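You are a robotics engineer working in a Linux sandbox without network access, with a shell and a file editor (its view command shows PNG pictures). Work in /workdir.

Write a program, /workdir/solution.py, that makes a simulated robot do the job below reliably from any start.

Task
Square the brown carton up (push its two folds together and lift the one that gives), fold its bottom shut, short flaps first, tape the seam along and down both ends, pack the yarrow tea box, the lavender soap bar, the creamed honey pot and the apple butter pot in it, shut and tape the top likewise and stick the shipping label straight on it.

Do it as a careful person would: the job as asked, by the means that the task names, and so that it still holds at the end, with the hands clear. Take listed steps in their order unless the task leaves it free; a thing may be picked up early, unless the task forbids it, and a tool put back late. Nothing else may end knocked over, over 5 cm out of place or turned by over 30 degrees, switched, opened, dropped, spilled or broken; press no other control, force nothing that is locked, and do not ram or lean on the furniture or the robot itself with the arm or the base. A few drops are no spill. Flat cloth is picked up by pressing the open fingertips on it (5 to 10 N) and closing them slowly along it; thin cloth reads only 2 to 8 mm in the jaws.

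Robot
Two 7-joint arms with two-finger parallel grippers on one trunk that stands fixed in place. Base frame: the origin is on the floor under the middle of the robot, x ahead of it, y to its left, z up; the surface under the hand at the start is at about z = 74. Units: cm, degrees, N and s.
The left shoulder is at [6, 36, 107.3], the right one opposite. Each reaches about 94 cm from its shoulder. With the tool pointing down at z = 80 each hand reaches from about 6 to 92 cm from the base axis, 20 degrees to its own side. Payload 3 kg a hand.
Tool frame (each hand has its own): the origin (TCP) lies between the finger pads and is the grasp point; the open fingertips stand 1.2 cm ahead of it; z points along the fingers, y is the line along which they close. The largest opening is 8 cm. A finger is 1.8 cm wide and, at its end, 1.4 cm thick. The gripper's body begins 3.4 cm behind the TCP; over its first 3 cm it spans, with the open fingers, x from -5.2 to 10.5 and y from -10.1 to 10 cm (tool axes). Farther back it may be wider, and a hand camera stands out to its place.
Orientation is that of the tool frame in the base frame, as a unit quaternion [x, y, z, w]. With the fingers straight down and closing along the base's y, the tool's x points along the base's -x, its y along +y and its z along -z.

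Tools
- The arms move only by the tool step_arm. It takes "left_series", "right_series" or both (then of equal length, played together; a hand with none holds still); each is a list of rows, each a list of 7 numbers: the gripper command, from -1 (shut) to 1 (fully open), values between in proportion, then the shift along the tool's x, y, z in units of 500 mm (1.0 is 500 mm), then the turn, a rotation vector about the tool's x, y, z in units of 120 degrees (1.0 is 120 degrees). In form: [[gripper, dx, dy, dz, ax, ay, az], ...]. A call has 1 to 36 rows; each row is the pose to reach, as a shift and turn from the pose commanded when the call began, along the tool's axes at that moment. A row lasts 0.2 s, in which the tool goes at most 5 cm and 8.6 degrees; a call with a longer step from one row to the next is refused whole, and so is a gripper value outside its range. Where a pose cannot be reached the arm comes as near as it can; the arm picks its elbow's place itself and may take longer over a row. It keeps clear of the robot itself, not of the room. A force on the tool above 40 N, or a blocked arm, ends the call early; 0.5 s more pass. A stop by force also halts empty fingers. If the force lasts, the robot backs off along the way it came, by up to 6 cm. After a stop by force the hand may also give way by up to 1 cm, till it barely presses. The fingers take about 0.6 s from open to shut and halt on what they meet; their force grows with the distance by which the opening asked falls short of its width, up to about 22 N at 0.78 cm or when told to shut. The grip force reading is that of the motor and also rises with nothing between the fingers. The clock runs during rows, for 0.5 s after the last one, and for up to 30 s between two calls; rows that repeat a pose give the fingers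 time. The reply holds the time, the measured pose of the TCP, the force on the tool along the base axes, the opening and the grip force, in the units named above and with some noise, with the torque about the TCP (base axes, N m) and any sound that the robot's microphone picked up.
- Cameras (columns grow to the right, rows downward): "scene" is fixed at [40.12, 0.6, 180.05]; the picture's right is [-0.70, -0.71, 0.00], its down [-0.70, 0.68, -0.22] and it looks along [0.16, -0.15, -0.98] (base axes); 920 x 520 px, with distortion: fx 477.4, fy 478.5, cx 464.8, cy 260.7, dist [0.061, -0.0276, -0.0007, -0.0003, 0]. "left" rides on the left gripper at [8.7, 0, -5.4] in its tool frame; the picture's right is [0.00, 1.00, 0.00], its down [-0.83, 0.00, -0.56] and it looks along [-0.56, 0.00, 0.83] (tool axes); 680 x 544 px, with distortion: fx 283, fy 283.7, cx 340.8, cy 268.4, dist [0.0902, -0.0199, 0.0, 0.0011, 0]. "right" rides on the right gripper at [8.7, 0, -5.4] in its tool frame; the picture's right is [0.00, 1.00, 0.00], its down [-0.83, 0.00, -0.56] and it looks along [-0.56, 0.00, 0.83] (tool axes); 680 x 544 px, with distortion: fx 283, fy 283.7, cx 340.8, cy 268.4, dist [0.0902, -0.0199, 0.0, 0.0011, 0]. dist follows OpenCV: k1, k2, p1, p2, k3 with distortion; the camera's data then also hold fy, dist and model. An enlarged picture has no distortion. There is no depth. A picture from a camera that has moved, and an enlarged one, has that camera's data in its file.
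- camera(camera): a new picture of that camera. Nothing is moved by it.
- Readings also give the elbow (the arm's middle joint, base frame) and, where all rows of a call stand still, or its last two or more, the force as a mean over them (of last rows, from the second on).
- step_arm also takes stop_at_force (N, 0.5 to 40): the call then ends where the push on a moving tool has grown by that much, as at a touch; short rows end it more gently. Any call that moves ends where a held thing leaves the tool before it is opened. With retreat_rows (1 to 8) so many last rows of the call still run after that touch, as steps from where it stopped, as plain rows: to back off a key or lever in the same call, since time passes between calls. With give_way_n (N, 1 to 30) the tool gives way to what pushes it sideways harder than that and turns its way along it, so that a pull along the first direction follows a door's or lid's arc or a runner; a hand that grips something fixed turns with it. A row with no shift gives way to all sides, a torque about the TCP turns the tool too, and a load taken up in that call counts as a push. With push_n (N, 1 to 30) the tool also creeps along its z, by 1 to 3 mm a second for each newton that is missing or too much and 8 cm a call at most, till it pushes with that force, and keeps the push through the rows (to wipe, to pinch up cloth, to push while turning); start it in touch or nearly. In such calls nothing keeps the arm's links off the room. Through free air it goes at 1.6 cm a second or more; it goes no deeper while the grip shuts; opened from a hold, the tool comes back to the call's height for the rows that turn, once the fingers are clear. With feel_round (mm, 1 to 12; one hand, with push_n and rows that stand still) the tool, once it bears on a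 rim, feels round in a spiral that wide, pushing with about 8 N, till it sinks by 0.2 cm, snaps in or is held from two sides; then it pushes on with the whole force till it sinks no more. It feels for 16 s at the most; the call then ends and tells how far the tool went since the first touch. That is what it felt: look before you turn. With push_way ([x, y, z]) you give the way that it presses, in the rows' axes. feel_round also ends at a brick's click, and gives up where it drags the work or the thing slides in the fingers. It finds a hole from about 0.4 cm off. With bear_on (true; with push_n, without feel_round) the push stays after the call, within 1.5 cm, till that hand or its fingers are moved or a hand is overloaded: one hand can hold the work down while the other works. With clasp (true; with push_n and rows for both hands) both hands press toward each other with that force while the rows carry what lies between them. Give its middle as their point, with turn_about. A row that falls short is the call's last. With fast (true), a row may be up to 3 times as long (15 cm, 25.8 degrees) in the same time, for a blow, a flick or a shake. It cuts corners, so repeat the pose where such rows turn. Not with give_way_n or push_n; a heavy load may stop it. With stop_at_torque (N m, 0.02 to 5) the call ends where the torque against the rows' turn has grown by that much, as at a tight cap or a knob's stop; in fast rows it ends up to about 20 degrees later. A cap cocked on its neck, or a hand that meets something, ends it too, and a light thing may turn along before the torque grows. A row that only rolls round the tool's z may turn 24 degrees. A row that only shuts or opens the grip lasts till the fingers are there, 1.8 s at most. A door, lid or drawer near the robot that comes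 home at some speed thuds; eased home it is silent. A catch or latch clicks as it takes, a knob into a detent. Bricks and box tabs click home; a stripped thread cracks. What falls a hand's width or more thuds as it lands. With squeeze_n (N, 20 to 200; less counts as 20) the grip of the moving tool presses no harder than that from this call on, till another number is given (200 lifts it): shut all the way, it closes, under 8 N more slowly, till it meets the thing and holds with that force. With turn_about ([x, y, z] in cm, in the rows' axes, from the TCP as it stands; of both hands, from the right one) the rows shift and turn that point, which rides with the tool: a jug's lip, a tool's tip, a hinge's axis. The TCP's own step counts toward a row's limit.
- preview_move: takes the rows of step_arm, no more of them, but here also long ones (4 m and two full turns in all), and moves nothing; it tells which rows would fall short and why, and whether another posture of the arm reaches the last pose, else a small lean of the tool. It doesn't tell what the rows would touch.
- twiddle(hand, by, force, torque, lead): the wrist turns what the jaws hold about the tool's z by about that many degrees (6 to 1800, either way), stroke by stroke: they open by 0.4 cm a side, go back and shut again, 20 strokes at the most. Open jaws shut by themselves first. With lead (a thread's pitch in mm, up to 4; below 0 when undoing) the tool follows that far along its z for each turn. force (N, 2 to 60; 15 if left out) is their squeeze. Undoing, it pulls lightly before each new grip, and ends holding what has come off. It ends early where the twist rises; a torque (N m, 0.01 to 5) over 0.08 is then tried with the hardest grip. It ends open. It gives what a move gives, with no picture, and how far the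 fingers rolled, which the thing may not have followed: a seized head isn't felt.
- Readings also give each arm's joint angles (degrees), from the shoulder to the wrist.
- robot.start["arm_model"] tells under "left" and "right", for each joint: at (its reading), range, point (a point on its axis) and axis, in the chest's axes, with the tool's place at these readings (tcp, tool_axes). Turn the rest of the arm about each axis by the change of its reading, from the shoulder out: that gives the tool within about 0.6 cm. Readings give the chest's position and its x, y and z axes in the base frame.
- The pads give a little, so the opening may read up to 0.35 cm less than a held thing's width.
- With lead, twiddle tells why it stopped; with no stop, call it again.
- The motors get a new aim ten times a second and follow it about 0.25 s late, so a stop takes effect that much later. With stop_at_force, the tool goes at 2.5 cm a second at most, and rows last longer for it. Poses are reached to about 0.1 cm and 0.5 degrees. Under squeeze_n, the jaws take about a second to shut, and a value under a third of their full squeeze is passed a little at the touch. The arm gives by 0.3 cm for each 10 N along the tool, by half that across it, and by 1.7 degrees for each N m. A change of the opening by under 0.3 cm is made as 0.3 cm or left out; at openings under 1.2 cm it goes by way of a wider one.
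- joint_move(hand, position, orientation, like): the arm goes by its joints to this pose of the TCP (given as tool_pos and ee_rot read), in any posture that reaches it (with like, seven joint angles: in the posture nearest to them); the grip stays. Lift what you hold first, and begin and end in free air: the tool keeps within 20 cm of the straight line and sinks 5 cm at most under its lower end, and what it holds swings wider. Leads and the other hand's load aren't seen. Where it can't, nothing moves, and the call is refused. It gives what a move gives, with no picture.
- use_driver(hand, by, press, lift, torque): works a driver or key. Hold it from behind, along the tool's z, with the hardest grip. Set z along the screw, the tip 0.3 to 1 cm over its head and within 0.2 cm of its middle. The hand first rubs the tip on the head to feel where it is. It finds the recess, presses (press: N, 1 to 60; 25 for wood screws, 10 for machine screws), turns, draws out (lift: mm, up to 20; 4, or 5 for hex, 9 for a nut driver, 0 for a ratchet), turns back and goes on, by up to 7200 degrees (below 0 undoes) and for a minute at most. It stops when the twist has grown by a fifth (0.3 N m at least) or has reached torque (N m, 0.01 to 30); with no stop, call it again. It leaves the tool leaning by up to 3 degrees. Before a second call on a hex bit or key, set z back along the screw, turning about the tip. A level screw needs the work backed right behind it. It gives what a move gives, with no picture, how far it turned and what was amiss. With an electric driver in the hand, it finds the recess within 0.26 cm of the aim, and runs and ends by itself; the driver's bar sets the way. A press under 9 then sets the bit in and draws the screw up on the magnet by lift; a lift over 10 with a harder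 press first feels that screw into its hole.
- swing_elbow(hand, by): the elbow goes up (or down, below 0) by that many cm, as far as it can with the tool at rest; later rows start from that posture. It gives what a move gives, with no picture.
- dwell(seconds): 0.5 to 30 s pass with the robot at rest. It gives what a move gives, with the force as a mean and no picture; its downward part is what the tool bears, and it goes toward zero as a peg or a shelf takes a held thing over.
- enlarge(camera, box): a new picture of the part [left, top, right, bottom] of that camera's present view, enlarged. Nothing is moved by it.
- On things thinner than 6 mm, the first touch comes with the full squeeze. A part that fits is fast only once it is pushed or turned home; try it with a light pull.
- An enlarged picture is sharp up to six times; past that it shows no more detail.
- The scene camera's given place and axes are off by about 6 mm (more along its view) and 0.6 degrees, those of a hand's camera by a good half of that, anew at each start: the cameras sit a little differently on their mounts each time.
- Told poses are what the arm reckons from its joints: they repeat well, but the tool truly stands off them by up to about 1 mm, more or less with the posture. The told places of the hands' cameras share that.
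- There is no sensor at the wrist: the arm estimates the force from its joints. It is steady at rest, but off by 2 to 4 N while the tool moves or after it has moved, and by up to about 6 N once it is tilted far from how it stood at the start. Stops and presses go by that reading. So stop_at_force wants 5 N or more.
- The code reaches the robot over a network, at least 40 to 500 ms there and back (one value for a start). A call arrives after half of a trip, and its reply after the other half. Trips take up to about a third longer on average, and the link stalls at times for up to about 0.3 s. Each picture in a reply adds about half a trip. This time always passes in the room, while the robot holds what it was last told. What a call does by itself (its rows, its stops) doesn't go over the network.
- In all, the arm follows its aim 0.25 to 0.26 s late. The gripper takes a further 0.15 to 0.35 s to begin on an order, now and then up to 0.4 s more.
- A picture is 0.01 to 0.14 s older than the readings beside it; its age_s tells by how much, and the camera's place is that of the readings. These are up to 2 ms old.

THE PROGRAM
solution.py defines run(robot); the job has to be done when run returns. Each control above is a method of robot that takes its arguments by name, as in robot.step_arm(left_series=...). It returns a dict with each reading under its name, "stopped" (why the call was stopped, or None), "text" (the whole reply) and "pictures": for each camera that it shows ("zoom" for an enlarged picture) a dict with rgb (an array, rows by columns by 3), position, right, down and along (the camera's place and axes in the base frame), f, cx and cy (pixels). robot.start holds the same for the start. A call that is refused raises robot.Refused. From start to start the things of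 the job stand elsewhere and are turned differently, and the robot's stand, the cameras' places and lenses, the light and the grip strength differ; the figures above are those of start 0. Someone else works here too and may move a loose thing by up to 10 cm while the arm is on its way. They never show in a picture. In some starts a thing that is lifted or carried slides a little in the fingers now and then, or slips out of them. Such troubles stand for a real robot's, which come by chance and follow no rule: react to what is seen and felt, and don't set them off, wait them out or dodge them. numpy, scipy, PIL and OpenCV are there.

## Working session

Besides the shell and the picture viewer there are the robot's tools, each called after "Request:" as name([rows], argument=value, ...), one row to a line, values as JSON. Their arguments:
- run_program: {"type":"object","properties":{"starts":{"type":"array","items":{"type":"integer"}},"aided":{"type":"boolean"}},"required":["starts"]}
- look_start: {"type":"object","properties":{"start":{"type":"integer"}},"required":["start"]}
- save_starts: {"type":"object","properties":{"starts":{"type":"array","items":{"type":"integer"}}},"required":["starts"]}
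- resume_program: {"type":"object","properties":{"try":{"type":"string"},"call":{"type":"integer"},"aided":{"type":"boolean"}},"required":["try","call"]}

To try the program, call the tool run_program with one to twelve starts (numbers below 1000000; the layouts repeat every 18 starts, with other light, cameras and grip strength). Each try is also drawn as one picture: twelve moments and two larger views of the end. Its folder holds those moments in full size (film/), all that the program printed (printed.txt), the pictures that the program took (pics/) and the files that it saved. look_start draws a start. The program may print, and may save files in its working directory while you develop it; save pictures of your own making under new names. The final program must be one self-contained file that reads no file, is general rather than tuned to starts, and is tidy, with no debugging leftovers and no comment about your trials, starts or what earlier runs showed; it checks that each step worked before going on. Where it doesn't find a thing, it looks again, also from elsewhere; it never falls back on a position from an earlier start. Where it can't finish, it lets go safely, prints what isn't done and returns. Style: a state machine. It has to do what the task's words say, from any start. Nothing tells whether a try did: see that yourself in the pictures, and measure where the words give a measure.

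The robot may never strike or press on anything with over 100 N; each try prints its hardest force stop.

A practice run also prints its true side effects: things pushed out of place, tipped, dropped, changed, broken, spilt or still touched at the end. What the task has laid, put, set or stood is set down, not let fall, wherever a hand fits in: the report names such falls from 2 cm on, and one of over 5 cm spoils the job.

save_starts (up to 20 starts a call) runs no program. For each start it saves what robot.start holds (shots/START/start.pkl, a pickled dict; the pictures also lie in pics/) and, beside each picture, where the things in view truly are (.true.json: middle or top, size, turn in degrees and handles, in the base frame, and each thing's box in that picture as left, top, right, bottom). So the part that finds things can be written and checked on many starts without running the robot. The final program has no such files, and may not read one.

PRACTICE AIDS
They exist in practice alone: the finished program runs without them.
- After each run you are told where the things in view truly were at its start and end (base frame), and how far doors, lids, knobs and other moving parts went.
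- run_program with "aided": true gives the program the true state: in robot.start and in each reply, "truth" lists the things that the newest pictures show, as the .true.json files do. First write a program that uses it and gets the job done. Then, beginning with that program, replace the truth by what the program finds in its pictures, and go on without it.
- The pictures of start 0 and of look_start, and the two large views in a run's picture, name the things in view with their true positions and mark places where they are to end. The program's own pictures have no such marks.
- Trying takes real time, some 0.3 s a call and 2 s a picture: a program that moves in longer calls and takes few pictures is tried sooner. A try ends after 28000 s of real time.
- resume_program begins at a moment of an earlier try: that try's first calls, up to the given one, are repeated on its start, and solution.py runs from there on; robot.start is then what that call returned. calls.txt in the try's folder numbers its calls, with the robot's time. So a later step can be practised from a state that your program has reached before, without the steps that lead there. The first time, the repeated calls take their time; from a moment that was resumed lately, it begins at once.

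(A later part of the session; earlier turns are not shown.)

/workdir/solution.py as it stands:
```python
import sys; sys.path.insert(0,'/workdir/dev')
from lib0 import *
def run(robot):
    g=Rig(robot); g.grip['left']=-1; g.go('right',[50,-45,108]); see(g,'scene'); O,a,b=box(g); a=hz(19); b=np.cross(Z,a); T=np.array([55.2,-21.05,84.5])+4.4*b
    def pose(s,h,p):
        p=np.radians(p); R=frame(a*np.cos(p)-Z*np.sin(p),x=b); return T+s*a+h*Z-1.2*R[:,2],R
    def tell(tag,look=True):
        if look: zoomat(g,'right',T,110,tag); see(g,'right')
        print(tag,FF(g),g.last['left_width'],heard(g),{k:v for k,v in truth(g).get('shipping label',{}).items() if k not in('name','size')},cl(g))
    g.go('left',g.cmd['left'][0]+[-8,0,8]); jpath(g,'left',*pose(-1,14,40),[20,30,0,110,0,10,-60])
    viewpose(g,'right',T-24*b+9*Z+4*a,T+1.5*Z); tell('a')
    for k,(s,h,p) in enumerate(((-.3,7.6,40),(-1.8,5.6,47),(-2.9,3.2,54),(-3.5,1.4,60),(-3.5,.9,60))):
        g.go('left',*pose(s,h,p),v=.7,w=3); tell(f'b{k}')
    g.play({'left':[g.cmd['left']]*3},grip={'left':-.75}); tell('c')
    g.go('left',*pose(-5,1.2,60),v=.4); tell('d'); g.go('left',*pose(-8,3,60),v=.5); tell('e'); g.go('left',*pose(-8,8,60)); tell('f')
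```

```bash
cd /workdir && for r in 013 017 018 019 021 023; do echo "=== $r"; cat runs/${r}_start11/solution.py; done
```

```text
=== 013
import sys; sys.path.insert(0,'/workdir/dev')
from lib0 import *
def run(robot):
    g=Rig(robot)
    c,e,f=carton(g); c[2]=74
    RL=frame(-Z+0.2*e,x=-e)
    RR=frame(-Z+0.1*e,x=e)
    tip=np.array([-0.9,0,1.2])
    A=c-12*e; C=c+29*e
    pl=A-0.4*e+Z*0.45-RL@tip; pr=C+0.4*e+Z*0.4-RR@tip
    both(g,[(pl+Z*12,RL)],[(pr+Z*12,RR)],grip={'left':0.3,'right':0.3})
    both(g,[(pl,RL)],[(pr,RR)],v=2); hold(g)
    def rep(tag):
        T=truth(g); print(tag,FF(g),T['brown carton left wall']['now'],T['brown carton']['centre'],T['brown carton']['tilt'])
        return T['brown carton left wall']['now']
    for d,h in ((1.5,0),(1.9,0.7),(2.3,1.4),(2.7,2.1),(3.1,2.8),(3.5,3.5)):
        g.go('right',pr-d*e+h*Z,RR,v=0.3); hold(g)
        a=rep((d,h))
        if a>6: break
    def arc(t): 
        t=np.radians(t); return pr-1.0*e-17*(1-np.cos(t))*e+17*(np.sin(t)-0.035)*Z+0.35*np.sin(t)*e
    g.play({'right':g.path('right',[(arc(t),RR) for t in range(25,61,5)],v=0.8)}); hold(g); rep(60)
    g.play({'right':g.path('right',[(arc(t)+0.3*e,RR) for t in range(55,15,-5)]+[(arc(20)+2*e,RR),(arc(20)+2*e+6*Z,RR)],v=1.5)}); hold(g); th=rep('off')
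    c,e,f=carton(g); c[2]=74; B=c+12*e+0.35*Z
    # cradle: y along e, outer finger lower
    RC=frame(-Z-0.25*e,y=-e)
    def cr(t,dz=0):
        t=np.radians(t); Cc=B+17*(np.cos(t)*e+np.sin(t)*Z)+0.35*Z+0.3*e
        return Cc-RC@np.array([-2.5,0,-0.1])+dz*Z
    g.go('right',cr(th,4)+e,RC,grip=0.25); g.go('right',cr(th,0.3)+e,RC,v=1.5); rep('cradle')
    g.snap('right','r0'); g.snap('left','l0')
    for t in (30,40,50,60,65,70,75,80):
        g.go('right',cr(t,0.1),RC,v=0.8); hold(g); rep(t)
    g.snap('scene','s0')
    for dz in (-0.2,-0.4,-0.6):
        g.go('right',cr(80,dz),RC,v=0.8); hold(g); rep(dz)
        if g.last['right_ft_force'][2]>9: break
    g.go('left',g.cmd['left'][0]-2*e+0.5*Z,v=0.5); hold(g); rep('left off')
    g.go('left',g.cmd['left'][0]-14*e+10*Z); 
    for t in (85,90,95,100,110,120,125):
        g.go('right',cr(t,dz),RC,v=0.8); hold(g); rep(t)
    g.snap('left','l1')
    for t in (115,105,95,90):
        g.go('right',cr(t,0.3),RC,v=0.8); hold(g); rep(t)
    g.go('right',cr(90,5)+e,RC); hold(g); rep('free'); print(angles(g))
=== 017
import sys; sys.path.insert(0,'/workdir/dev')
from lib0 import *
def run(robot):
    g=Rig(robot)
    def rep(tag):
        T=truth(g); print(tag,FF(g),T['brown carton left wall']['now'],T['brown carton']['centre'],T['brown carton']['tilt'])
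        return T['brown carton left wall']['now']
    hold(g); th=rep('off')
    c,e,f=carton(g); c[2]=74; B=c+12*e+0.35*Z; A=c-12*e
    RL=frame(-Z+0.53*e,x=-e); pl=A-0.4*e+Z*1.0+1.5*f-RL@np.array([-0.9,0,1.2])
    g.go('left',pl+2*Z-0.3*e,RL); g.go('left',pl,RL,v=1)
    RC=frame(-Z-0.3*e,y=-e)
    def cr(t,d=0,dz=0):
        t=np.radians(t); Cc=B+17*(np.cos(t)*e+np.sin(t)*Z)+0.35*Z+0.3*e
        return Cc-RC@np.array([0,-3.0,1.2-6*0.3])+dz*Z+d*e
    def arc(a,b,d=0,dz=0,v=1.2): g.play({'right':g.path('right',[(cr(t,d,dz),RC) for t in np.linspace(a,b,int(abs(a-b)/4)+2)[1:]],v=v)})
    g.go('right',cr(th,1,4),RC,grip=0.5); g.go('right',cr(th,1,0.2),RC,v=1.5); g.go('right',cr(th,-0.5,0.2),RC,v=0.5); rep('cradle')
    arc(th,40,-0.4,0.2); rep(40)
    arc(40,70,-0.3,0.1); rep(70)
    arc(70,80,-0.3,0.1); rep(80)
    arc(80,88,-0.3,0.1); rep(88)
    for dz in (-0.3,-0.6,-0.8,-1.0):
        g.go('right',cr(88,-0.3,dz),RC,v=0.8); rep(dz)
        if g.last['right_ft_force'][2]>14: break
    g.go('left',g.cmd['left'][0]-1.5*e+1*Z,v=0.5); hold(g); rep('left off')
    g.go('left',g.cmd['left'][0]-18*e+14*Z); 
    a=88
    for t in (100,110,120,135):
        arc(a,t,-0.3,dz); a=t; rep(t)
    g.last=robot.dwell(seconds=8); rep('held')
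    for t in (110,90,75,60,45,30):
        arc(a,t,0,dz if t>80 else 0.2); a=t; rep(t)
    g.go('right',cr(a,2,5),RC); hold(g); rep('free')
=== 018
import sys; sys.path.insert(0,'/workdir/dev')
from lib0 import *
def run(robot):
    g=Rig(robot)
    def rep(tag):
        T=truth(g); print(tag,FF(g),T['brown carton left wall']['now'],T['brown carton']['centre'],T['brown carton']['tilt'])
        return T['brown carton left wall']['now']
    rep('start')
    c,e,f=carton(g); c[2]=74; B=c+12*e+0.35*Z; A=c-12*e
    for k in range(7):
        g.go('right',g.cmd['right'][0]+1.5*Z+0.6*e,v=0.5); rep(k)
    g.go('right',g.cmd['right'][0]+6*Z); rep('up')
    g.last=robot.dwell(seconds=10); rep('later')
    g.last=robot.dwell(seconds=30); rep('later')
=== 019
import sys; sys.path.insert(0,'/workdir/dev')
from lib0 import *
def run(robot):
    g=Rig(robot)
    def rep(tag):
        T=truth(g); t=T.get('brown carton',{}); print(tag,FF(g),angles(g),t.get('centre'),t.get('yaw'),t.get('tilt'))
    c,e,f=carton(g); c[2]=74
    T0=c+8.85*Z-0.5*e; K0=np.column_stack([e,f,Z])
    RP=frame(f,x=e); pp=T0+8.67*Z-11.65*f+2*e
    g.go('left',[50,25,105],DOWN)
    g.go('right',[40,-22,106],frame(f-Z,x=e),grip=1)
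    g.go('right',pp-6*f,RP); print(Q(g)); g.go('right',pp,RP,v=2); g.go('right',pp,RP,grip=-1); hold(g,['right']); rep('pinched'); print(g.last['right_width'],Q(g))
    pg=K0.T@(pp-T0); Rg=K0.T@RP
    W=np.array([57,-20,74+13.65])
    def pose(a,yaw,xy,lift):
        K=rot(Z,yaw)@K0@rot([1,0,0],-a); h=13.65*np.sin(np.radians(a))+8.85*np.cos(np.radians(a))
        return np.array([xy[0],xy[1],74+h+lift])+K@pg,K@Rg
    y0=np.degrees(np.arctan2(e[1],e[0]))
    wp=[pose(a,0,T0+(W-T0)*a/90,1.5) for a in np.linspace(0,90,10)]
    g.play({'right':g.path('right',wp,v=2.5,w=5)}); rep('pitched'); print(Q(g))
    wp=[pose(90,y,W,3) for y in np.linspace(0,-180-y0,10)]+[pose(90,-180-y0,W,0)]
    g.play({'right':g.path('right',wp,v=2.5,w=6)}); g.snap('scene','s0'); hold(g,['right']); rep('down'); print(Q(g))
    g.go('right',g.cmd['right'][0],grip=0.5); hold(g,['right']); g.go('right',g.cmd['right'][0]+8*Z); g.snap('right','r0'); hold(g,['right']); rep('free')
    print(truth(g))
=== 021
import sys; sys.path.insert(0,'/workdir/dev')
from lib0 import *
def run(robot):
    g=Rig(robot)
    def rep(tag):
        T=truth(g); t=T.get('brown carton inside',{}); print(tag,FF(g),' '.join(w for w in angles(g).split() if 'B=' in w or 'leftw' in w),t.get('top'),t.get('yaw'))
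    O,a,b=box(g)
    def pair(fl,fr,ph,v=1.6):
        return g.play({'left':g.path('left',[fl(p) for p in ph],v),'right':g.path('right',[fr(p) for p in ph],v)})
    up=lambda P,d:(P[0]+d*Z,P[1])
    fl=lambda p,gap=0:flap_pose(O+8.7*b,b,p,6.5,15,-1,gap); fr=lambda p,gap=0:flap_pose(O-8.7*b,-b,p,6.5,15,-1,gap)
    pair(fl,fr,np.arange(0,-31,-10)); rep(-30)
    L=[];R=[]; b0=b
    for y in np.linspace(0,-35,8):
        b=rot(Z,y)@b0; L.append(fl(-30)); R.append(fr(-30))
    both(g,L,R); rep('turned'); a=np.cross(b,Z)
    pair(fl,fr,np.arange(-40,-111,-10)); pair(fl,fr,np.arange(-100,-39,10))
    both(g,[up(fl(-40),12)],[up(fr(-40),12)]); rep('rest')
    O,a,b=box(g); H=O-0.35*Z
    fl=lambda p,gap=0:flap_pose(H-12.2*a,-a,p,4.6,15,1,gap); fr=lambda p,gap=0:flap_pose(H+12.2*a,a,p,4.6,10,1,gap)
    g.go('left',g.cmd['left'][0]+[-10,15,0]); g.jm('left',*up(fl(0,1.5),10),like=[0,10,-30,110,0,60,0])
    g.jm('right',*up(fr(0,1.5),10),like=[-10,30,10,90,0,70,-140]); print(Q(g))
    both(g,[fl(0,1.5)],[fr(0,1.5)],v=2,grip={'left':1,'right':1}); rep('in')
    pair(fl,fr,np.arange(0,51,10)); rep(50); pair(fl,fr,np.arange(60,91,10)); rep(90); pair(fl,fr,[100,110]); rep(110); pair(fl,fr,[120,130]); rep(130)
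    g.snap('scene','s1'); g.last=robot.dwell(seconds=5); rep('held')
    pair(fl,fr,np.arange(120,59,-10)); rep('back')
    both(g,[up(fl(60),10)],[up(fr(60),10)]); rep('rest')
    g.snap('left','l0')
=== 023
import sys; sys.path.insert(0,'/workdir/dev')
from lib0 import *
def run(robot):
    g=Rig(robot)
    def rep(tag):
        T=truth(g); t=T.get('brown carton inside',{}); print(tag,FF(g),' '.join(w for w in angles(g).split() if 'B=' in w or 'leftw' in w),t.get('top'),t.get('yaw'))
    def pair(fl,fr,ph,v=1.6):
        return g.play({'left':g.path('left',[fl(p) for p in ph],v),'right':g.path('right',[fr(p) for p in ph],v)})
    up=lambda P,d:(P[0]+d*Z,P[1])
    O,a,b=box(g); H=O-0.35*Z
    r=lambda p:np.interp(p,[100,150],[4.6,3.6]); tau=lambda p:np.interp(p,[100,140],[12,5])
    fl=lambda p,gap=0:flap_pose(H-12.2*a,-a,p,r(p),tau(p),1,gap); fr=lambda p,gap=0:flap_pose(H+12.2*a,a,p,r(p),tau(p),1,gap)
    for top,wait in ((130,25),(142,5),(152,5),(162,5)):
        pair(fl,fr,np.linspace(100,top,8)); rep(top)
        if g.last['stopped']: break
        g.last=robot.dwell(seconds=wait)
        pair(fl,fr,np.linspace(top,65,10)); rep('rest')
    pair(fl,fr,[120,100,70]); both(g,[up(fl(60),10)],[up(fr(60),10)]); rep('rest')
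```

```bash
cd /workdir && for r in 024 029 040 042 043 045 047 048; do echo "=== $r"; cat runs/${r}_start11/solution.py; done
```

```text
=== 024
import sys; sys.path.insert(0,'/workdir/dev')
from lib0 import *
def run(robot):
    g=Rig(robot)
    def rep(tag):
        T=truth(g); t=T.get('brown carton inside',{}); print(tag,FF(g),' '.join(w for w in angles(g).split() if 'B=' in w or 'leftw' in w),t.get('top'),t.get('yaw'))
    O,a,b=box(g)
    def pair(fl,fr,ph,v=1.6):
        return g.play({'left':g.path('left',[fl(p) for p in ph],v),'right':g.path('right',[fr(p) for p in ph],v)})
    up=lambda P,d:(P[0]+d*Z,P[1])
    tau=lambda p:np.interp(p,[-60,30,80],[10,15,30])
    fl=lambda p,gap=0:fold_pose(O+8.7*b,b,p,6.5,tau(p),gap); fr=lambda p,gap=0:fold_pose(O-8.7*b,-b,p,6.5,tau(p),gap)
    g.jm('right',*up(fr(-55,1.5),10),like=[10,0,0,130,0,50,-60]); g.jm('left',*up(fl(-55,1.5),10),like=[0,20,-30,90,0,70,-60]); print(Q(g))
    both(g,[fl(-55,1.5)],[fr(-55,1.5)],v=2); rep('in')
    pair(fl,fr,np.arange(-55,-9,9)); rep(-10)
    L=[];R=[]; b0=b
    for y in np.linspace(0,34,8):
        b=rot(Z,y)@b0; L.append(fl(-10)); R.append(fr(-10))
    both(g,L,R); rep('turned'); a=np.cross(b,Z)
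    for p in (0,10,20,30,45,60,75,90):
        pair(fl,fr,[p-5,p],v=1); rep(p)
        if g.last['stopped']: break
    g.snap('scene','s1'); g.last=robot.dwell(seconds=6); rep('held')
    pair(fl,fr,np.arange(p-10,19,-10)); rep('back')
    both(g,[up(fl(20),10)],[up(fr(20),10)]); rep('rest')
    g.snap('left','l0')
=== 029
import sys; sys.path.insert(0,'/workdir/dev')
from lib0 import *
def run(robot):
    g=Rig(robot); g.grip['right']=-1; see(g,'scene')
    O,a,b=box(g); T=O+0.35*Z
    g.go('left',g.cmd['left'][0]-1.1*Z,v=0.3); rep(g,'pressed')
    p,R=gun_pose(T+10*a-15*b+8*Z,a,0)
    g.jm('right',p,R,like=[0,50,-10,70,85,100,60]); print(Q(g)); rep(g,'there')
    g.go('right',*gun_pose(T+16*a+3*Z,a,0)); g.go('right',*gun_pose(T+15*a-5*Z,a,0),v=2); print(Q(g)); rep(g,'ready')
    g.snap('scene','s1'); g.snap('right','r1'); g.snap('left','l1')
    for s in (14,13.6,13.3,13.0,12.7,12.4):
        g.go('right',*gun_pose(T+s*a-5*Z,a,0),v=.3); rep(g,s)
    print(g.last['text'])
    g.snap('scene','s2'); g.snap('right','r2')
=== 040
import sys; sys.path.insert(0,'/workdir/dev')
from lib0 import *
def run(robot):
    g=Rig(robot); see(g,'scene'); O,a,b=box(g)
    def poses(C,psi,pitch,gap):
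        U=rot(b,psi)@Z if psi else Z
        return clasp_pose(C+(8.875+gap)*b,U,-b,pitch),clasp_pose(C-(8.875+gap)*b,U,b,pitch)
    def seq(items,**kw):
        P=[poses(*i) for i in items]; return both(g,[p[0] for p in P],[p[1] for p in P],**kw)
    def tell(tag): print(tag,FF(g),truth(g)['brown carton'],heard(g))
    C=np.array([*O[:2],85.3]); seq([(C,0,13,1.5)],v=2); seq([(C,0,13,-.7)],v=.5)
    C1=np.array([55,-21,93.5]); seq([(C1,0,13,-.7)],v=1); tell('up')
    seq([(C1,p,np.interp(p,[0,180],[13,-13]),-.7) for p in range(4,181,4)]); tell('flipped'); print(Q(g),cl(g))
    C2=np.array([55,-21,81.8]); seq([(C2+1.5*Z,180,-13,-.7)],v=1.5); seq([(C2,180,-13,-.7)],v=.4); tell('set')
    seq([(C2,180,-13,2)],v=1); seq([(C2+14*Z,180,-13,5)]); see(g,'scene'); print(angles(g),Q(g))
    O,a,b=box(g); O[2]=84.45; print(O,a,truth(g).get('brown carton inside'))
    def pair(fl,fr,ph,v=1.6):
        return g.play({'left':g.path('left',[fl(p) for p in ph],v),'right':g.path('right',[fr(p) for p in ph],v)})
    up=lambda P,d:(P[0]+d*Z,P[1])
    fl=lambda p,gap=0:flap_pose(O+8.7*b,b,p,6.5,15,-1,gap); fr=lambda p,gap=0:flap_pose(O-8.7*b,-b,p,6.5,15,-1,gap)
    seq([(C2+22*Z,180,-13,5)])
    jpath(g,'left',*up(fl(0,1.5),10),[30,20,10,110,10,50,-60]); jpath(g,'right',*up(fr(0,1.5),10),[0,10,0,120,10,60,-110])
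    both(g,[fl(0,1.5)],[fr(0,1.5)],v=2); pair(fl,fr,np.arange(0,-41,-10)); print(angles(g),FF(g))
    L=[];R=[]; b0=b
    for y in np.linspace(0,-60,13):
        b=rot(Z,y)@b0; L.append(fl(-40)); R.append(fr(-40))
    both(g,L,R); rep(g,'turned'); print(Q(g),cl(g))
    pair(fl,fr,np.arange(-40,-108,-6)); print(angles(g),FF(g)); robot.dwell(seconds=4)
    pair(fl,fr,np.arange(-100,-39,10)); both(g,[up(fl(-40),14)],[up(fr(-40),14)]); print(angles(g)); rep(g,'splayed')
    g.snap('left','l1')
=== 042
import sys; sys.path.insert(0,'/workdir/dev')
from lib0 import *
def run(robot):
    g=Rig(robot); see(g,'left'); O,a,b=box(g); print(O,a)
    fl=lambda p,gap=0:flap_pose(O+8.7*b,b,p,6.5,15,-1,gap); fr=lambda p,gap=0:flap_pose(O-8.7*b,-b,p,6.5,15,-1,gap)
    both(g,[fl(-40)],[fr(-40)]); pair(g,fl,fr,np.arange(-40,-121,-8)); print(angles(g),FF(g)); robot.dwell(seconds=5)
    pair(g,fl,fr,np.arange(-110,-49,10)); both(g,[up(fl(-50),14)],[up(fr(-50),14)]); print(angles(g))
    g.go('right',[45,-52,112],down(30)); g.go('left',[58,18,108],down(0)@rot([0,1,0],20)); see(g,'left'); T=truth(g); O,a,b=box(g)
    sy=np.degrees(np.arctan2(a[1],a[0])); yaw=[0]
    def turn(p,y,pit):
        wps=[(g.cmd['left'][0]+(p-g.cmd['left'][0])*k/4,None) for k in range(1,5)]
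        wps=[(w[0],pitched(-hz(yaw[0]+(y-yaw[0])*(k+1)/4),pit)) for k,w in enumerate(wps)]; yaw[0]=y
        g.play({'left':g.path('left',wps)})
    for name,h,dep,pit,lat,off,base in(('yarrow tea box',3.6,.8,12,3.3,3,0),('lavender soap bar',2.6,.7,12,3.5,2.3,3.6),('creamed honey pot',4.1,.4,18,-5.0,0,0),('apple butter pot',4.1,.8,18,-5.0,0,4.1)):
        yp=sy+90
        for hgt in(94,84):
            t=T[name]; y=0 if 'pot' in name else (t['yaw']+110)%180-110; P=np.array([*t['centre'][:2],74+h-dep])-off*hz(y)
            turn(np.array([*P[:2],hgt]),y,pit); see(g,'left'); T.update(truth(g)); print(T[name]['centre'],T[name]['yaw'])
        g.go('left',P+3*Z,grip=1); g.go('left',P,v=1.5); g.play({'left':[g.cmd['left']]},grip={'left':-1},squeeze_n=20); hold(g,('left',),4)
        print(name,'w',g.last['left_width'],g.last['left_finger_force'],FF(g))
        g.go('left',np.array([*P[:2],100])); D=np.array([*(O+(lat-off)*b)[:2],74.35+base+h-dep-.3]); turn(np.array([*D[:2],100]),yp,pit)
        g.snap('left','h_'+name[:4]); g.go('left',D+3*Z); f0=g.last['left_ft_force']; g.go('left',D,v=.7); print(' placed',f0,FF(g),Q(g),cl(g),r1(g.pose('left')[0]-D))
        g.play({'left':[g.cmd['left']]*4},grip={'left':1}); g.go('left',np.array([*D[:2],100])); g.snap('left','p_'+name[:4]); see(g,'left'); print(' ',truth(g).get(name),box(g)[0],heard(g))
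=== 043
import sys; sys.path.insert(0,'/workdir/dev')
from lib0 import *
def run(robot):
    g=Rig(robot); see(g,'left'); O,a,b=box(g); O[2]=84.4; H=O-0.35*Z
    def tell(tag): print(tag,FF(g),' '.join(w for w in angles(g).split() if 'T=' in w),heard(g),cl(g))
    r=lambda p:np.interp(p,[100,150],[4.6,3.6]); tau=lambda p:np.interp(p,[100,140],[12,5])
    fl=lambda p,gap=0:flap_pose(H-12.2*a,-a,p,r(p),tau(p),1,gap); fr=lambda p,gap=0:flap_pose(H+12.2*a,a,p,r(p),tau(p),1,gap)
    g.go('left',[50,5,106]); jpath(g,'left',*up(fl(0,1.5),10),[0,10,-30,110,0,60,0]); jpath(g,'right',*up(fr(0,1.5),10),[-10,30,10,90,0,70,-140])
    both(g,[fl(0,1.5)],[fr(0,1.5)],v=2,grip={'left':1,'right':1}); see(g,'right')
    pair(g,fl,fr,np.arange(0,121,10)); tell(120); pair(g,fl,fr,np.arange(125,156,5)); tell(155); robot.dwell(seconds=6)
    pair(g,fl,fr,np.linspace(155,65,10)); both(g,[up(fl(60),12)],[up(fr(60),12)]); see(g,'left'); tell('rest'); O,a,b=box(g); O[2]=84.4; print(O,a)
    tau=lambda p:np.interp(p,[30,80],[22,30])
    fl=lambda p,gap=0:fold_pose(O+8.7*b,b,p,6.5,tau(p),gap); fr=lambda p,gap=0:fold_pose(O-8.7*b,-b,p,6.5,tau(p),gap)
    jpath(g,'right',*up(fr(-70,1.5),14),[10,0,0,130,0,50,-60]); jpath(g,'left',*up(fl(-70,1.5),14),[0,20,-30,90,0,70,-60])
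    both(g,[fl(-70,1.5)],[fr(-70,1.5)],v=2); see(g,'left')
    pair(g,fl,fr,np.arange(-70,-9,10)); tell(-10)
    L=[];R=[]; b0=b; y0=np.degrees(np.arctan2(a[1],a[0]))
    for y in np.linspace(0,20-y0,10):
        b=rot(Z,y)@b0; L.append(fl(-10)); R.append(fr(-10))
    both(g,L,R); tell('turned'); a=np.cross(b,Z); print(box(g))
    pair(g,fl,fr,np.arange(0,93,7.6),v=1); tell(92); robot.dwell(seconds=15); print(box(g),Q(g))
    pair(g,fl,fr,np.arange(80,29,-10)); both(g,[up(fl(30),12)],[up(fr(30),12)]); tell('rest'); g.snap('left','l0'); g.snap('right','r0')
    jpath(g,'right',np.array([66,-58,105]),down(10),[-17,10,-22,114,4,56,-52]); see(g,'scene'); O,a,b=box(g); O[2]=84.4; T=O+0.35*Z; print(O,a)
    R=frame(-Z+np.tan(np.radians(20))*a,y=b); tip=T-9*a; P=tip+0.35*Z-1.2*R[:,2]
    jpath(g,'left',P+14*Z,R,[10,30,-40,100,20,60,0]); g.go('left',P+5*Z,R,grip=1); g.go('left',P+0.5*Z,R,v=1); g.go('left',P-1.2*Z,R,v=0.3); see(g,'left'); tell('straddle')
    see(g,'right'); G=truth(g)['red tape gun']; c=np.array(G['centre']); A=rot(Z,G['yaw']); R=down(G['yaw']); H=c+A@[UG,-1.7,0]; print(H)
    g.go('right',H+[0,0,8],R,grip=0.1); g.go('right',H,R,v=2); g.play({'right':[g.cmd['right']]},grip={'right':-1},squeeze_n=20); hold(g,['right']); g.go('right',H+32*Z,R,v=2); print(g.last['right_finger_force'],gunerr(g),truth(g).get('red tape gun'))
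    jpath(g,'right',*gun_pose(T+10*a-15*b+10*Z,a,0),[-45,55,56,66,43,104,79]); see(g,'scene'); print(gunerr(g))
    g.go('right',*gun_pose(T+16*a+4*Z,a,0)); g.snap('left','l1')
=== 045
import sys; sys.path.insert(0,'/workdir/dev')
from lib0 import *
DR=np.radians(19)
def gun_pose(P,a,lean):
    b=np.cross(Z,a); R=rot(-b,lean)@frame(b*np.cos(DR)-Z*np.sin(DR),x=Z)
    return np.asarray(P,float)-R@[-17.8*np.cos(DR),-3.05,17.8*np.sin(DR)],R
def gunerr(g):
    G=truth(g).get('red tape gun')
    if not G or 'handles' not in G: return None
    p,R=g.pose('right'); return r1(R.T@(np.array(G['centre'])-p)),r1(R.T@(np.array(G['handles'][0])-p))
def run(robot):
    g=Rig(robot); see(g,'scene'); O,a,b=box(g); O[2]=84.4; T=O+0.35*Z
    def tell(tag): print(tag,FF(g),' '.join(w for w in angles(g).split() if 'ktT=' in w or 'kT=' in w or 'ntT=' in w),heard(g),cl(g),gunerr(g))
    R=frame(-Z+np.tan(np.radians(20))*a,y=b); tip=T-9*a; P=tip+0.35*Z-1.2*R[:,2]
    jpath(g,'left',P+14*Z,R,[82,39,-27,88,-4,53,84]); g.go('left',P+7*Z,R,grip=1); g.go('left',P+0.5*Z,R,v=1); g.go('left',P-1.2*Z,R,v=0.3); see(g,'left'); tell('straddle')
    see(g,'right'); G=truth(g)['red tape gun']; c=np.array(G['centre']); A=rot(Z,G['yaw']); R=RG=pitched(-hz(G['yaw']),-15); H=c+A@[UG,-1.7,0]; print(H)
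    g.go('right',H+[0,0,8],R,grip=0.1); g.go('right',H,R,v=2); g.play({'right':[g.cmd['right']]},grip={'right':-1},squeeze_n=20); hold(g,['right']); g.go('right',H+32*Z,R,v=2); print(g.last['right_finger_force'],gunerr(g),truth(g).get('red tape gun')['tilt'])
    jpath(g,'right',*gun_pose(T+10*a-15*b+10*Z,a,0),[-45,55,56,66,43,104,79]); see(g,'right'); print(gunerr(g))
    g.go('right',*gun_pose(T+16*a+4*Z,a,0)); g.snap('left','l1'); g.snap('right','r1')
    for s,h in ((15,-5),(13.5,-5),(12.7,-5),(12.6,-2),(12.6,-.5),(12.6,.5),(12,.6),(8,.6),(2,.6)):
        g.go('right',*gun_pose(T+s*a+h*Z,a,0),v=2 if s==15 else .5); tell((s,h))
    print(Q(g)); g.snap('left','l2')
    p,R=g.cmd['left']; g.go('left',p+4*Z,v=1); g.go('left',p+6*Z+18*b)
    R=frame(-Z-np.tan(np.radians(28))*b,x=b); tip=T+6*a+6*b; P=tip+0.42*Z-1.2*R[:,2]
    jpath(g,'left',P+5*Z+10*b,R,[30,30,10,100,20,50,-60])
    g.go('right',*gun_pose(T-5*a+0.6*Z,a,25),v=.6); tell(-5)
    g.go('left',P+3*Z+3*b,R,grip=0); g.go('left',P+0.5*Z,R,v=1); g.go('left',P-0.7*Z,R,v=.3); tell('left on'); print(Q(g))
    for s,h,l in ((-9,.6,40),(-12.4,.7,50),(-14.2,.4,50),(-14.2,-1.2,50),(-13.1,-1.2,50),(-13.1,-5,50),(-13.1,-5,42),(-13.1,-5,35),(-16,-5,35)):
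        g.go('right',*gun_pose(T+s*a+h*Z,a,l),v=.5,w=2); tell((s,h,l))
    print(Q(g)); g.go('left',g.cmd['left'][0]+4*Z,v=1); g.go('left',g.cmd['left'][0]+10*Z+10*b); g.go('right',g.cmd['right'][0]+[0,-6,18])
    jpath(g,'right',H+30*Z,RG,[-9,15,-12,110,4,55,-35])
    g.go('right',H+1.5*Z); g.go('right',H-0.2*Z,v=.5); g.go('right',H-0.2*Z,grip=0.1); g.go('right',H+30*Z); see(g,'right'); print(truth(g).get('red tape gun'))
    g.go('left',[52,-15,108],down(0)@rot([0,1,0],20)); g.snap('left','l3'); see(g,'left'); print(box(g))
=== 047
import sys; sys.path.insert(0,'/workdir/dev')
from lib0 import *
def run(robot):
    g=Rig(robot); g.go('left',[66,14,108],down(0)@rot([0,1,0],20)); see(g,'left'); L=truth(g)['shipping label']; print(L)
    c=np.array(L['centre']); d=hz(L['yaw']+90); l=np.cross(Z,d); E=c-5.7*d
    p=np.radians(38); R=frame(d*np.cos(p)-Z*np.sin(p),x=l); P=E+1.6*d-1.2*R[:,2]
    jpath(g,'left',P-8*R[:,2]+3*Z,R,[20,20,0,120,0,0,-70]); g.go('left',P-4*d,grip=-0.3)
    viewpose(g,'right',E-24*l+12*Z-6*d,E-2*d)
    def tell(tag,Pt=None):
        if Pt is not None: zoomat(g,'right',Pt,130,tag)
        print(tag,FF(g),g.last['left_width'],heard(g),{k:v for k,v in truth(g).get('shipping label',{}).items() if k!='name'},cl(g))
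    g.go('left',P,v=1); tell('a',E)
    g.play({'left':[g.cmd['left']]*2},grip={'left':-1}); tell('b',E)
    for k,(u,h) in enumerate(((1,1),(2,3),(3,6),(5,10))):
        g.go('left',P-u*d+h*Z,v=.5); tell(f'c{k}',E+h*Z/2)
    g.snap('left','l0')
=== 048
import sys; sys.path.insert(0,'/workdir/dev')
from lib0 import *
def run(robot):
    g=Rig(robot); g.grip['left']=-1; g.go('right',[50,-45,108]); see(g,'scene'); O,a,b=box(g); a=hz(19); b=np.cross(Z,a); T=np.array([55.2,-21.05,84.5])+4.4*b
    def pose(s,h,p):
        p=np.radians(p); R=frame(a*np.cos(p)-Z*np.sin(p),x=b); return T+s*a+h*Z-1.2*R[:,2],R
    def tell(tag,look=True):
        if look: zoomat(g,'right',T,110,tag); see(g,'right')
        print(tag,FF(g),g.last['left_width'],heard(g),{k:v for k,v in truth(g).get('shipping label',{}).items() if k not in('name','size')},cl(g))
    g.go('left',g.cmd['left'][0]+[-8,0,8]); jpath(g,'left',*pose(-1,14,40),[20,30,0,110,0,10,-60])
    viewpose(g,'right',T-24*b+9*Z+4*a,T+1.5*Z); tell('a')
    for k,(s,h,p) in enumerate(((-.3,7.6,40),(-1.8,5.6,47),(-2.9,3.2,54),(-3.5,1.4,60),(-3.5,.9,60))):
        g.go('left',*pose(s,h,p),v=.7,w=3); tell(f'b{k}')
    g.play({'left':[g.cmd['left']]*3},grip={'left':-.75}); tell('c')
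    g.go('left',*pose(-5,1.2,60),v=.4); tell('d'); g.go('left',*pose(-8,3,60),v=.5); tell('e'); g.go('left',*pose(-8,8,60)); tell('f')
```

View /workdir/start0/pics/000_scene.png

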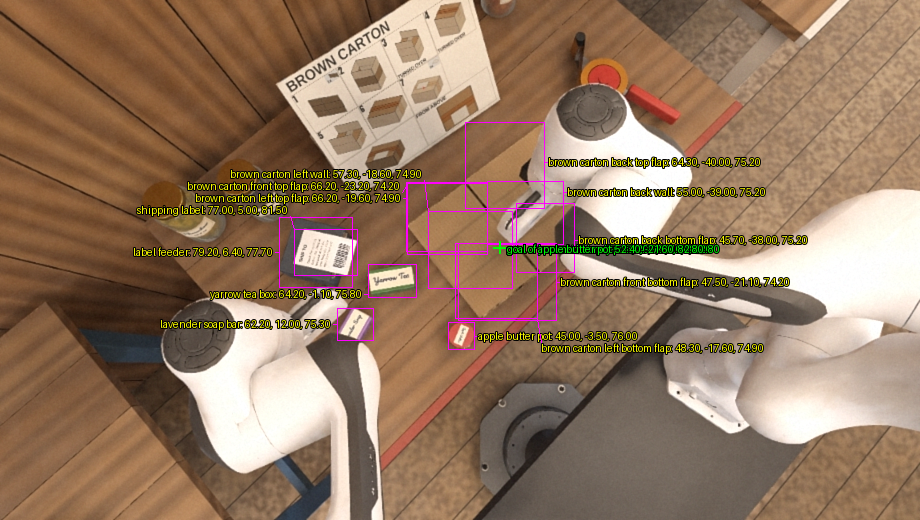

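```bash
cd /workdir && ls dev && cat dev/layouts.py && cat dev/rect.py && cat shots/0/pics/*scene*.true.json 2>/dev/null | head -c 3000; ls shots/0 shots/0/pics; ls runs/008_start0 runs/008_start0/pics
```

```text
__pycache__
bik.py
fastik.py
kin.py
layouts.py
lib0.py
m0.jpg
m1.jpg
m2.jpg
mont.py
rect.py
t.jpg
t.png
t1.py
t2.jpg
t2.py
t3.py
t4.py
import json,glob,numpy as np,cv2,pickle
def load(k):
    T={}
    for f in glob.glob(f'/workdir/shots/{k}/pics/*.true.json'):
        for t in json.load(open(f))['things']: T[t['name']]=t
    return T
if __name__=='__main__':
    tiles=[]
    for k in range(18):
        T=load(k); S=2.9; im=np.full((270,400,3),255,np.uint8)
        def px(x,y): return (int((45-y)*S),int((120-x)*S))
        def rect(c,s,yaw,col):
            a=np.radians(yaw); e=np.array([np.cos(a),np.sin(a)]); f=np.array([-e[1],e[0]])
            P=[np.array(c[:2])+e*i*s[0]/2+f*j*s[1]/2 for i,j in((1,1),(1,-1),(-1,-1),(-1,1))]
            cv2.polylines(im,[np.array([px(*p) for p in P])],True,col,1,cv2.LINE_AA)
        for x in range(30,121,10): cv2.line(im,px(x,45),px(x,-95),(225,225,225) if x!=60 else (170,170,170))
        for y in range(-90,41,10): cv2.line(im,px(30,y),px(120,y),(225,225,225) if y else (170,170,170))
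        row=[k]
        for n,t in T.items():
            if n=='brown carton':
                a=np.radians(t['yaw']); c=np.array(t['centre'][:2])+8.5*np.array([np.cos(a),np.sin(a)]); rect(c,(41,27.4),t['yaw'],(0,80,160)); row+=['carton',t['centre'][:2],t['yaw']]
            elif 'carton' in n: continue
            elif 'size' in t and 'centre' in t:
                rect(t['centre'],t['size'],t['yaw'],(0,0,255) if 'gun' in n else (0,130,0) if 'pot' in n or 'box' in n or 'bar' in n else (150,0,0))
                if 'gun' in n: cv2.line(im,px(t['centre'][0]-24,45),px(t['centre'][0]-24,-95),(0,0,255)); row+=['gun',t['centre'][:2]]
        cv2.putText(im,str(k),(5,15),0,.5,(0,0,0)); tiles.append(im); print(*row, [n for n in T if 'carton' not in n and not any(w in n for w in('pot','box','bar','label','gun'))])
    cv2.imwrite('/tmp/m.png',np.vstack([np.hstack(tiles[i:i+4]+[np.zeros_like(im)]*(4-len(tiles[i:i+4]))) for i in range(0,18,4)]))
import sys,json,numpy as np,cv2,pickle
sys.path.insert(0,'/workdir/dev')
from layouts import load
def project(pic,P):
    d=P-np.array(pic['position']); z=d@np.array(pic['along']); x=d@np.array(pic['right'])/z; y=d@np.array(pic['down'])/z
    k1,k2,p1,p2,k3=pic.get('dist',[0]*5); r2=x*x+y*y; m=1+k1*r2+k2*r2**2+k3*r2**3
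    u=pic['cx']+pic['f']*(x*m+2*p1*x*y+p2*(r2+2*x*x)); v=pic['cy']+pic.get('fy',pic['f'])*(y*m+p1*(r2+2*y*y)+2*p2*x*y)
    bad=(z<1)|(r2>3); return np.where(bad,-1,u),np.where(bad,-1,v)
def rect(pic,S=3,z=74,x=(30,112),y=(-85,45)):
    X,Y=np.meshgrid(np.arange(x[1],x[0],-1/S),np.arange(y[1],y[0],-1/S),indexing='ij')
    u,v=project(pic,np.dstack([X,Y,np.full_like(X,z)])); return cv2.remap(pic['rgb'][:,:,::-1].copy(),u.astype('f4'),v.astype('f4'),cv2.INTER_LINEAR)
if __name__=='__main__':
    tiles=[]
    for k in range(18):
        s=pickle.load(open(f'/workdir/shots/{k}/start.pkl','rb')); im=rect(s['pictures']['scene']); S=3
        for x in range(40,111,10): cv2.line(im,(0,(112-x)*S),(8,(112-x)*S),(0,255,255)); cv2.putText(im,str(x),(8,(112-x)*S+3),0,.3,(0,255,255))
        for y in range(-80,41,20): cv2.line(im,((45-y)*S,240),((45-y)*S,246),(0,255,255)); cv2.putText(im,str(y),((45-y)*S-8,236),0,.3,(0,255,255))
        cv2.putText(im,str(k),(355,18),0,.6,(0,255,0),2); tiles.append(im)
    cv2.imwrite('/tmp/m.png',np.vstack([np.hstack(tiles[i:i+3]) for i in range(0,18,3)]))
{"time_s": 0.0, "things": [{"name": "brown carton", "centre": [56.9, -22.1, 74.2], "size": [24.0, 10.1, 0.4], "yaw": -96.0, "tilt": 0, "foot_top_z": [74.0, 74.3]}, {"name": "yarrow tea box", "centre": [64.2, -1.1, 75.8], "size": [9.5, 5.2, 3.6], "yaw": -124.0, "tilt": 0, "foot_top_z": [74.0, 77.6], "box": [368, 264, 416, 297]}, {"name": "brown carton inside", "top": [52.4, -21.6, 82.8], "size": [22.8, 15.8], "yaw": -96.0}, {"name": "lavender soap bar", "centre": [62.2, 12.0, 75.3], "size": [8.0, 5.0, 2.6], "yaw": -72.0, "tilt": 0, "foot_top_z": [74.0, 76.6], "box": [337, 308, 373, 340]}, {"name": "creamed honey pot", "centre": [52.8, 21.2, 76.0], "size": [5.4, 5.4, 4.1], "yaw": 30.0, "tilt": 0, "foot_top_z":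 [74.0, 78.1]}, {"name": "apple butter pot", "centre": [45.0, -3.5, 76.0], "size": [5.4, 5.4, 4.1], "yaw": 113.0, "tilt": 0, "foot_top_z": [74.0, 78.1], "box": [448, 322, 474, 349]}, {"name": "shipping label", "centre": [77.0, 5.0, 81.5], "size": [7.6, 11.4, 0.0], "yaw": -57.0, "tilt": 0, "foot_top_z": [81.4, 81.6], "box": [294, 229, 357, 275]}, {"name": "brown carton front bottom flap", "centre": [47.5, -21.1, 74.2], "handles": [[44.5, -16.8, 74.2]], "moves": "turns", "axis": [0.11, 0.99, 0.0], "pivot": [51.8, -21.6, 74.2], "now": 0.0, "shut_open": [90.0, 0.0], "box": [458, 243, 556, 320]}, {"name": "brown carton left bottom flap", "centre": [48.3, -17.6, 74.9], "handles": [[44.6, -20.0, 75.0]], "moves": "turns", "axis": [-0.11, -0.99, 0.03], "pivot": [52.6, -18.1, 74.9], "now": 0.0, "shut_open": [90.0, 0.0], "box": [455, 243, 537, 318]}, {"name": "brown carton back bottom flap", "centre": [45.7, -38.0, 75.2], "handles": [[41.8, -41.5, 75.2]], "moves": "turns", "axis": [-0.11, -0.99, 0.0], "pivot": [50.0, -38.5, 75.2], "now": 0.0, "shut_open": [90.0, 0.0], "box": [516, 203, 574, 272]}, {"name": "brown carton left wall", "centre": [57.3, -18.6, 74.9], "moves": "turns", "axis": [-0.99, 0.11, 0.0], "pivot": [56.3, -27.1, 75.0], "now": 2.0, "shut_open": [90.0, 0.0], "box": [428, 211, 512, 288]}, {"name": "brown carton back wall", "centre": [55.0, -39.0, 75.2], "moves": "turns", "axis": [-0.99, 0.11, 0.0], "pivot": [53.7, -50.9, 75.0], "now": 178.0, "shut_open": [90.0, 0.0], "box": [487, 181, 563, 244]}, {"name": "label feeder", "centre": [79.2, 6.4, 77.7], "size": [12.0, 11.8, 7.5], "yaw": -57.0, "tilt": 0, "foot_top_z": [74.0, 81.5], "box": [279, 217, 352, 287]}, {"name": "brown carton left top flap", "centre": [66.2, -19.6, 74.9], "handles": [[69.6, -20.0, 74.9]], "moves":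 "turns", "axis": [0.11, 0.99, -0.03], "pivot": [61.9, -19.2, 74.9], "now": 0.0, "shut_open": [90.0, 0.0], "box": [407, 183, 487, 254]}, {"name": "brown carton front top flap", "centre": [66.2, -23.2, 74.2], "handles": [[69.6, -23.5, 74.2]], "moves": "turns", "axis": [-0.11, -0.99, 0.0], "pivot": [61.9, -22.7, 74.2], "now": 0.0, "shut_open": [90.0, 0.0], "box": [406, 182, 487, 251]}, {"name": "brown carton back top flap", "centre": [64.3, -40.0, 75.2], "handles": [[67.8, -40.4shots/0:
pics
start.pkl

shots/0/pics:
000_left.json
000_left.png
000_left.true.json
000_right.json
000_right.png
000_right.true.json
000_scene.json
000_scene.png
000_scene.true.json
runs/008_start0:
calls.txt
film
film.png
left0.pkl
left0.png
pics
printed.txt
right0.pkl
right0.png
right1.pkl
right1.png
solution.py
truth.json

runs/008_start0/pics:
000_left.json
000_left.png
000_right.json
000_right.png
000_scene.json
000_scene.png
002_left.json
002_left.png
003_right.json
003_right.png
007_right.json
007_right.png
```

```bash
cd /workdir && python dev/layouts.py | cut -c1-150
```

```text
0 carton [56.9, -22.1] -96.0 []
1 carton [51.5, -18.8] -82.0 ['jar of damsons']
2 carton [55.7, -20.6] -87.0 []
3 carton [56.2, -19.3] -70.0 []
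4 carton [51.6, -9.9] -91.0 []
5 carton [71.5, -13.3] -92.0 []
6 carton [58.3, -18.2] -88.0 []
7 carton [61.9, -14.5] -79.0 []
8 carton [56.8, -24.2] -90.0 []
9 carton [64.8, -23.2] -110.0 []
10 carton [51.9, -9.3] -76.0 []
11 carton [58.7, -9.7] -85.0 []
12 carton [56.0, -21.5] -90.0 []
13 carton [59.0, -11.0] -104.0 []
14 carton [66.5, -24.7] -113.0 []
15 carton [64.6, -17.6] -88.0 []
16 carton [55.4, -15.6] -78.0 []
17 carton [55.4, -20.5] -72.0 []
```

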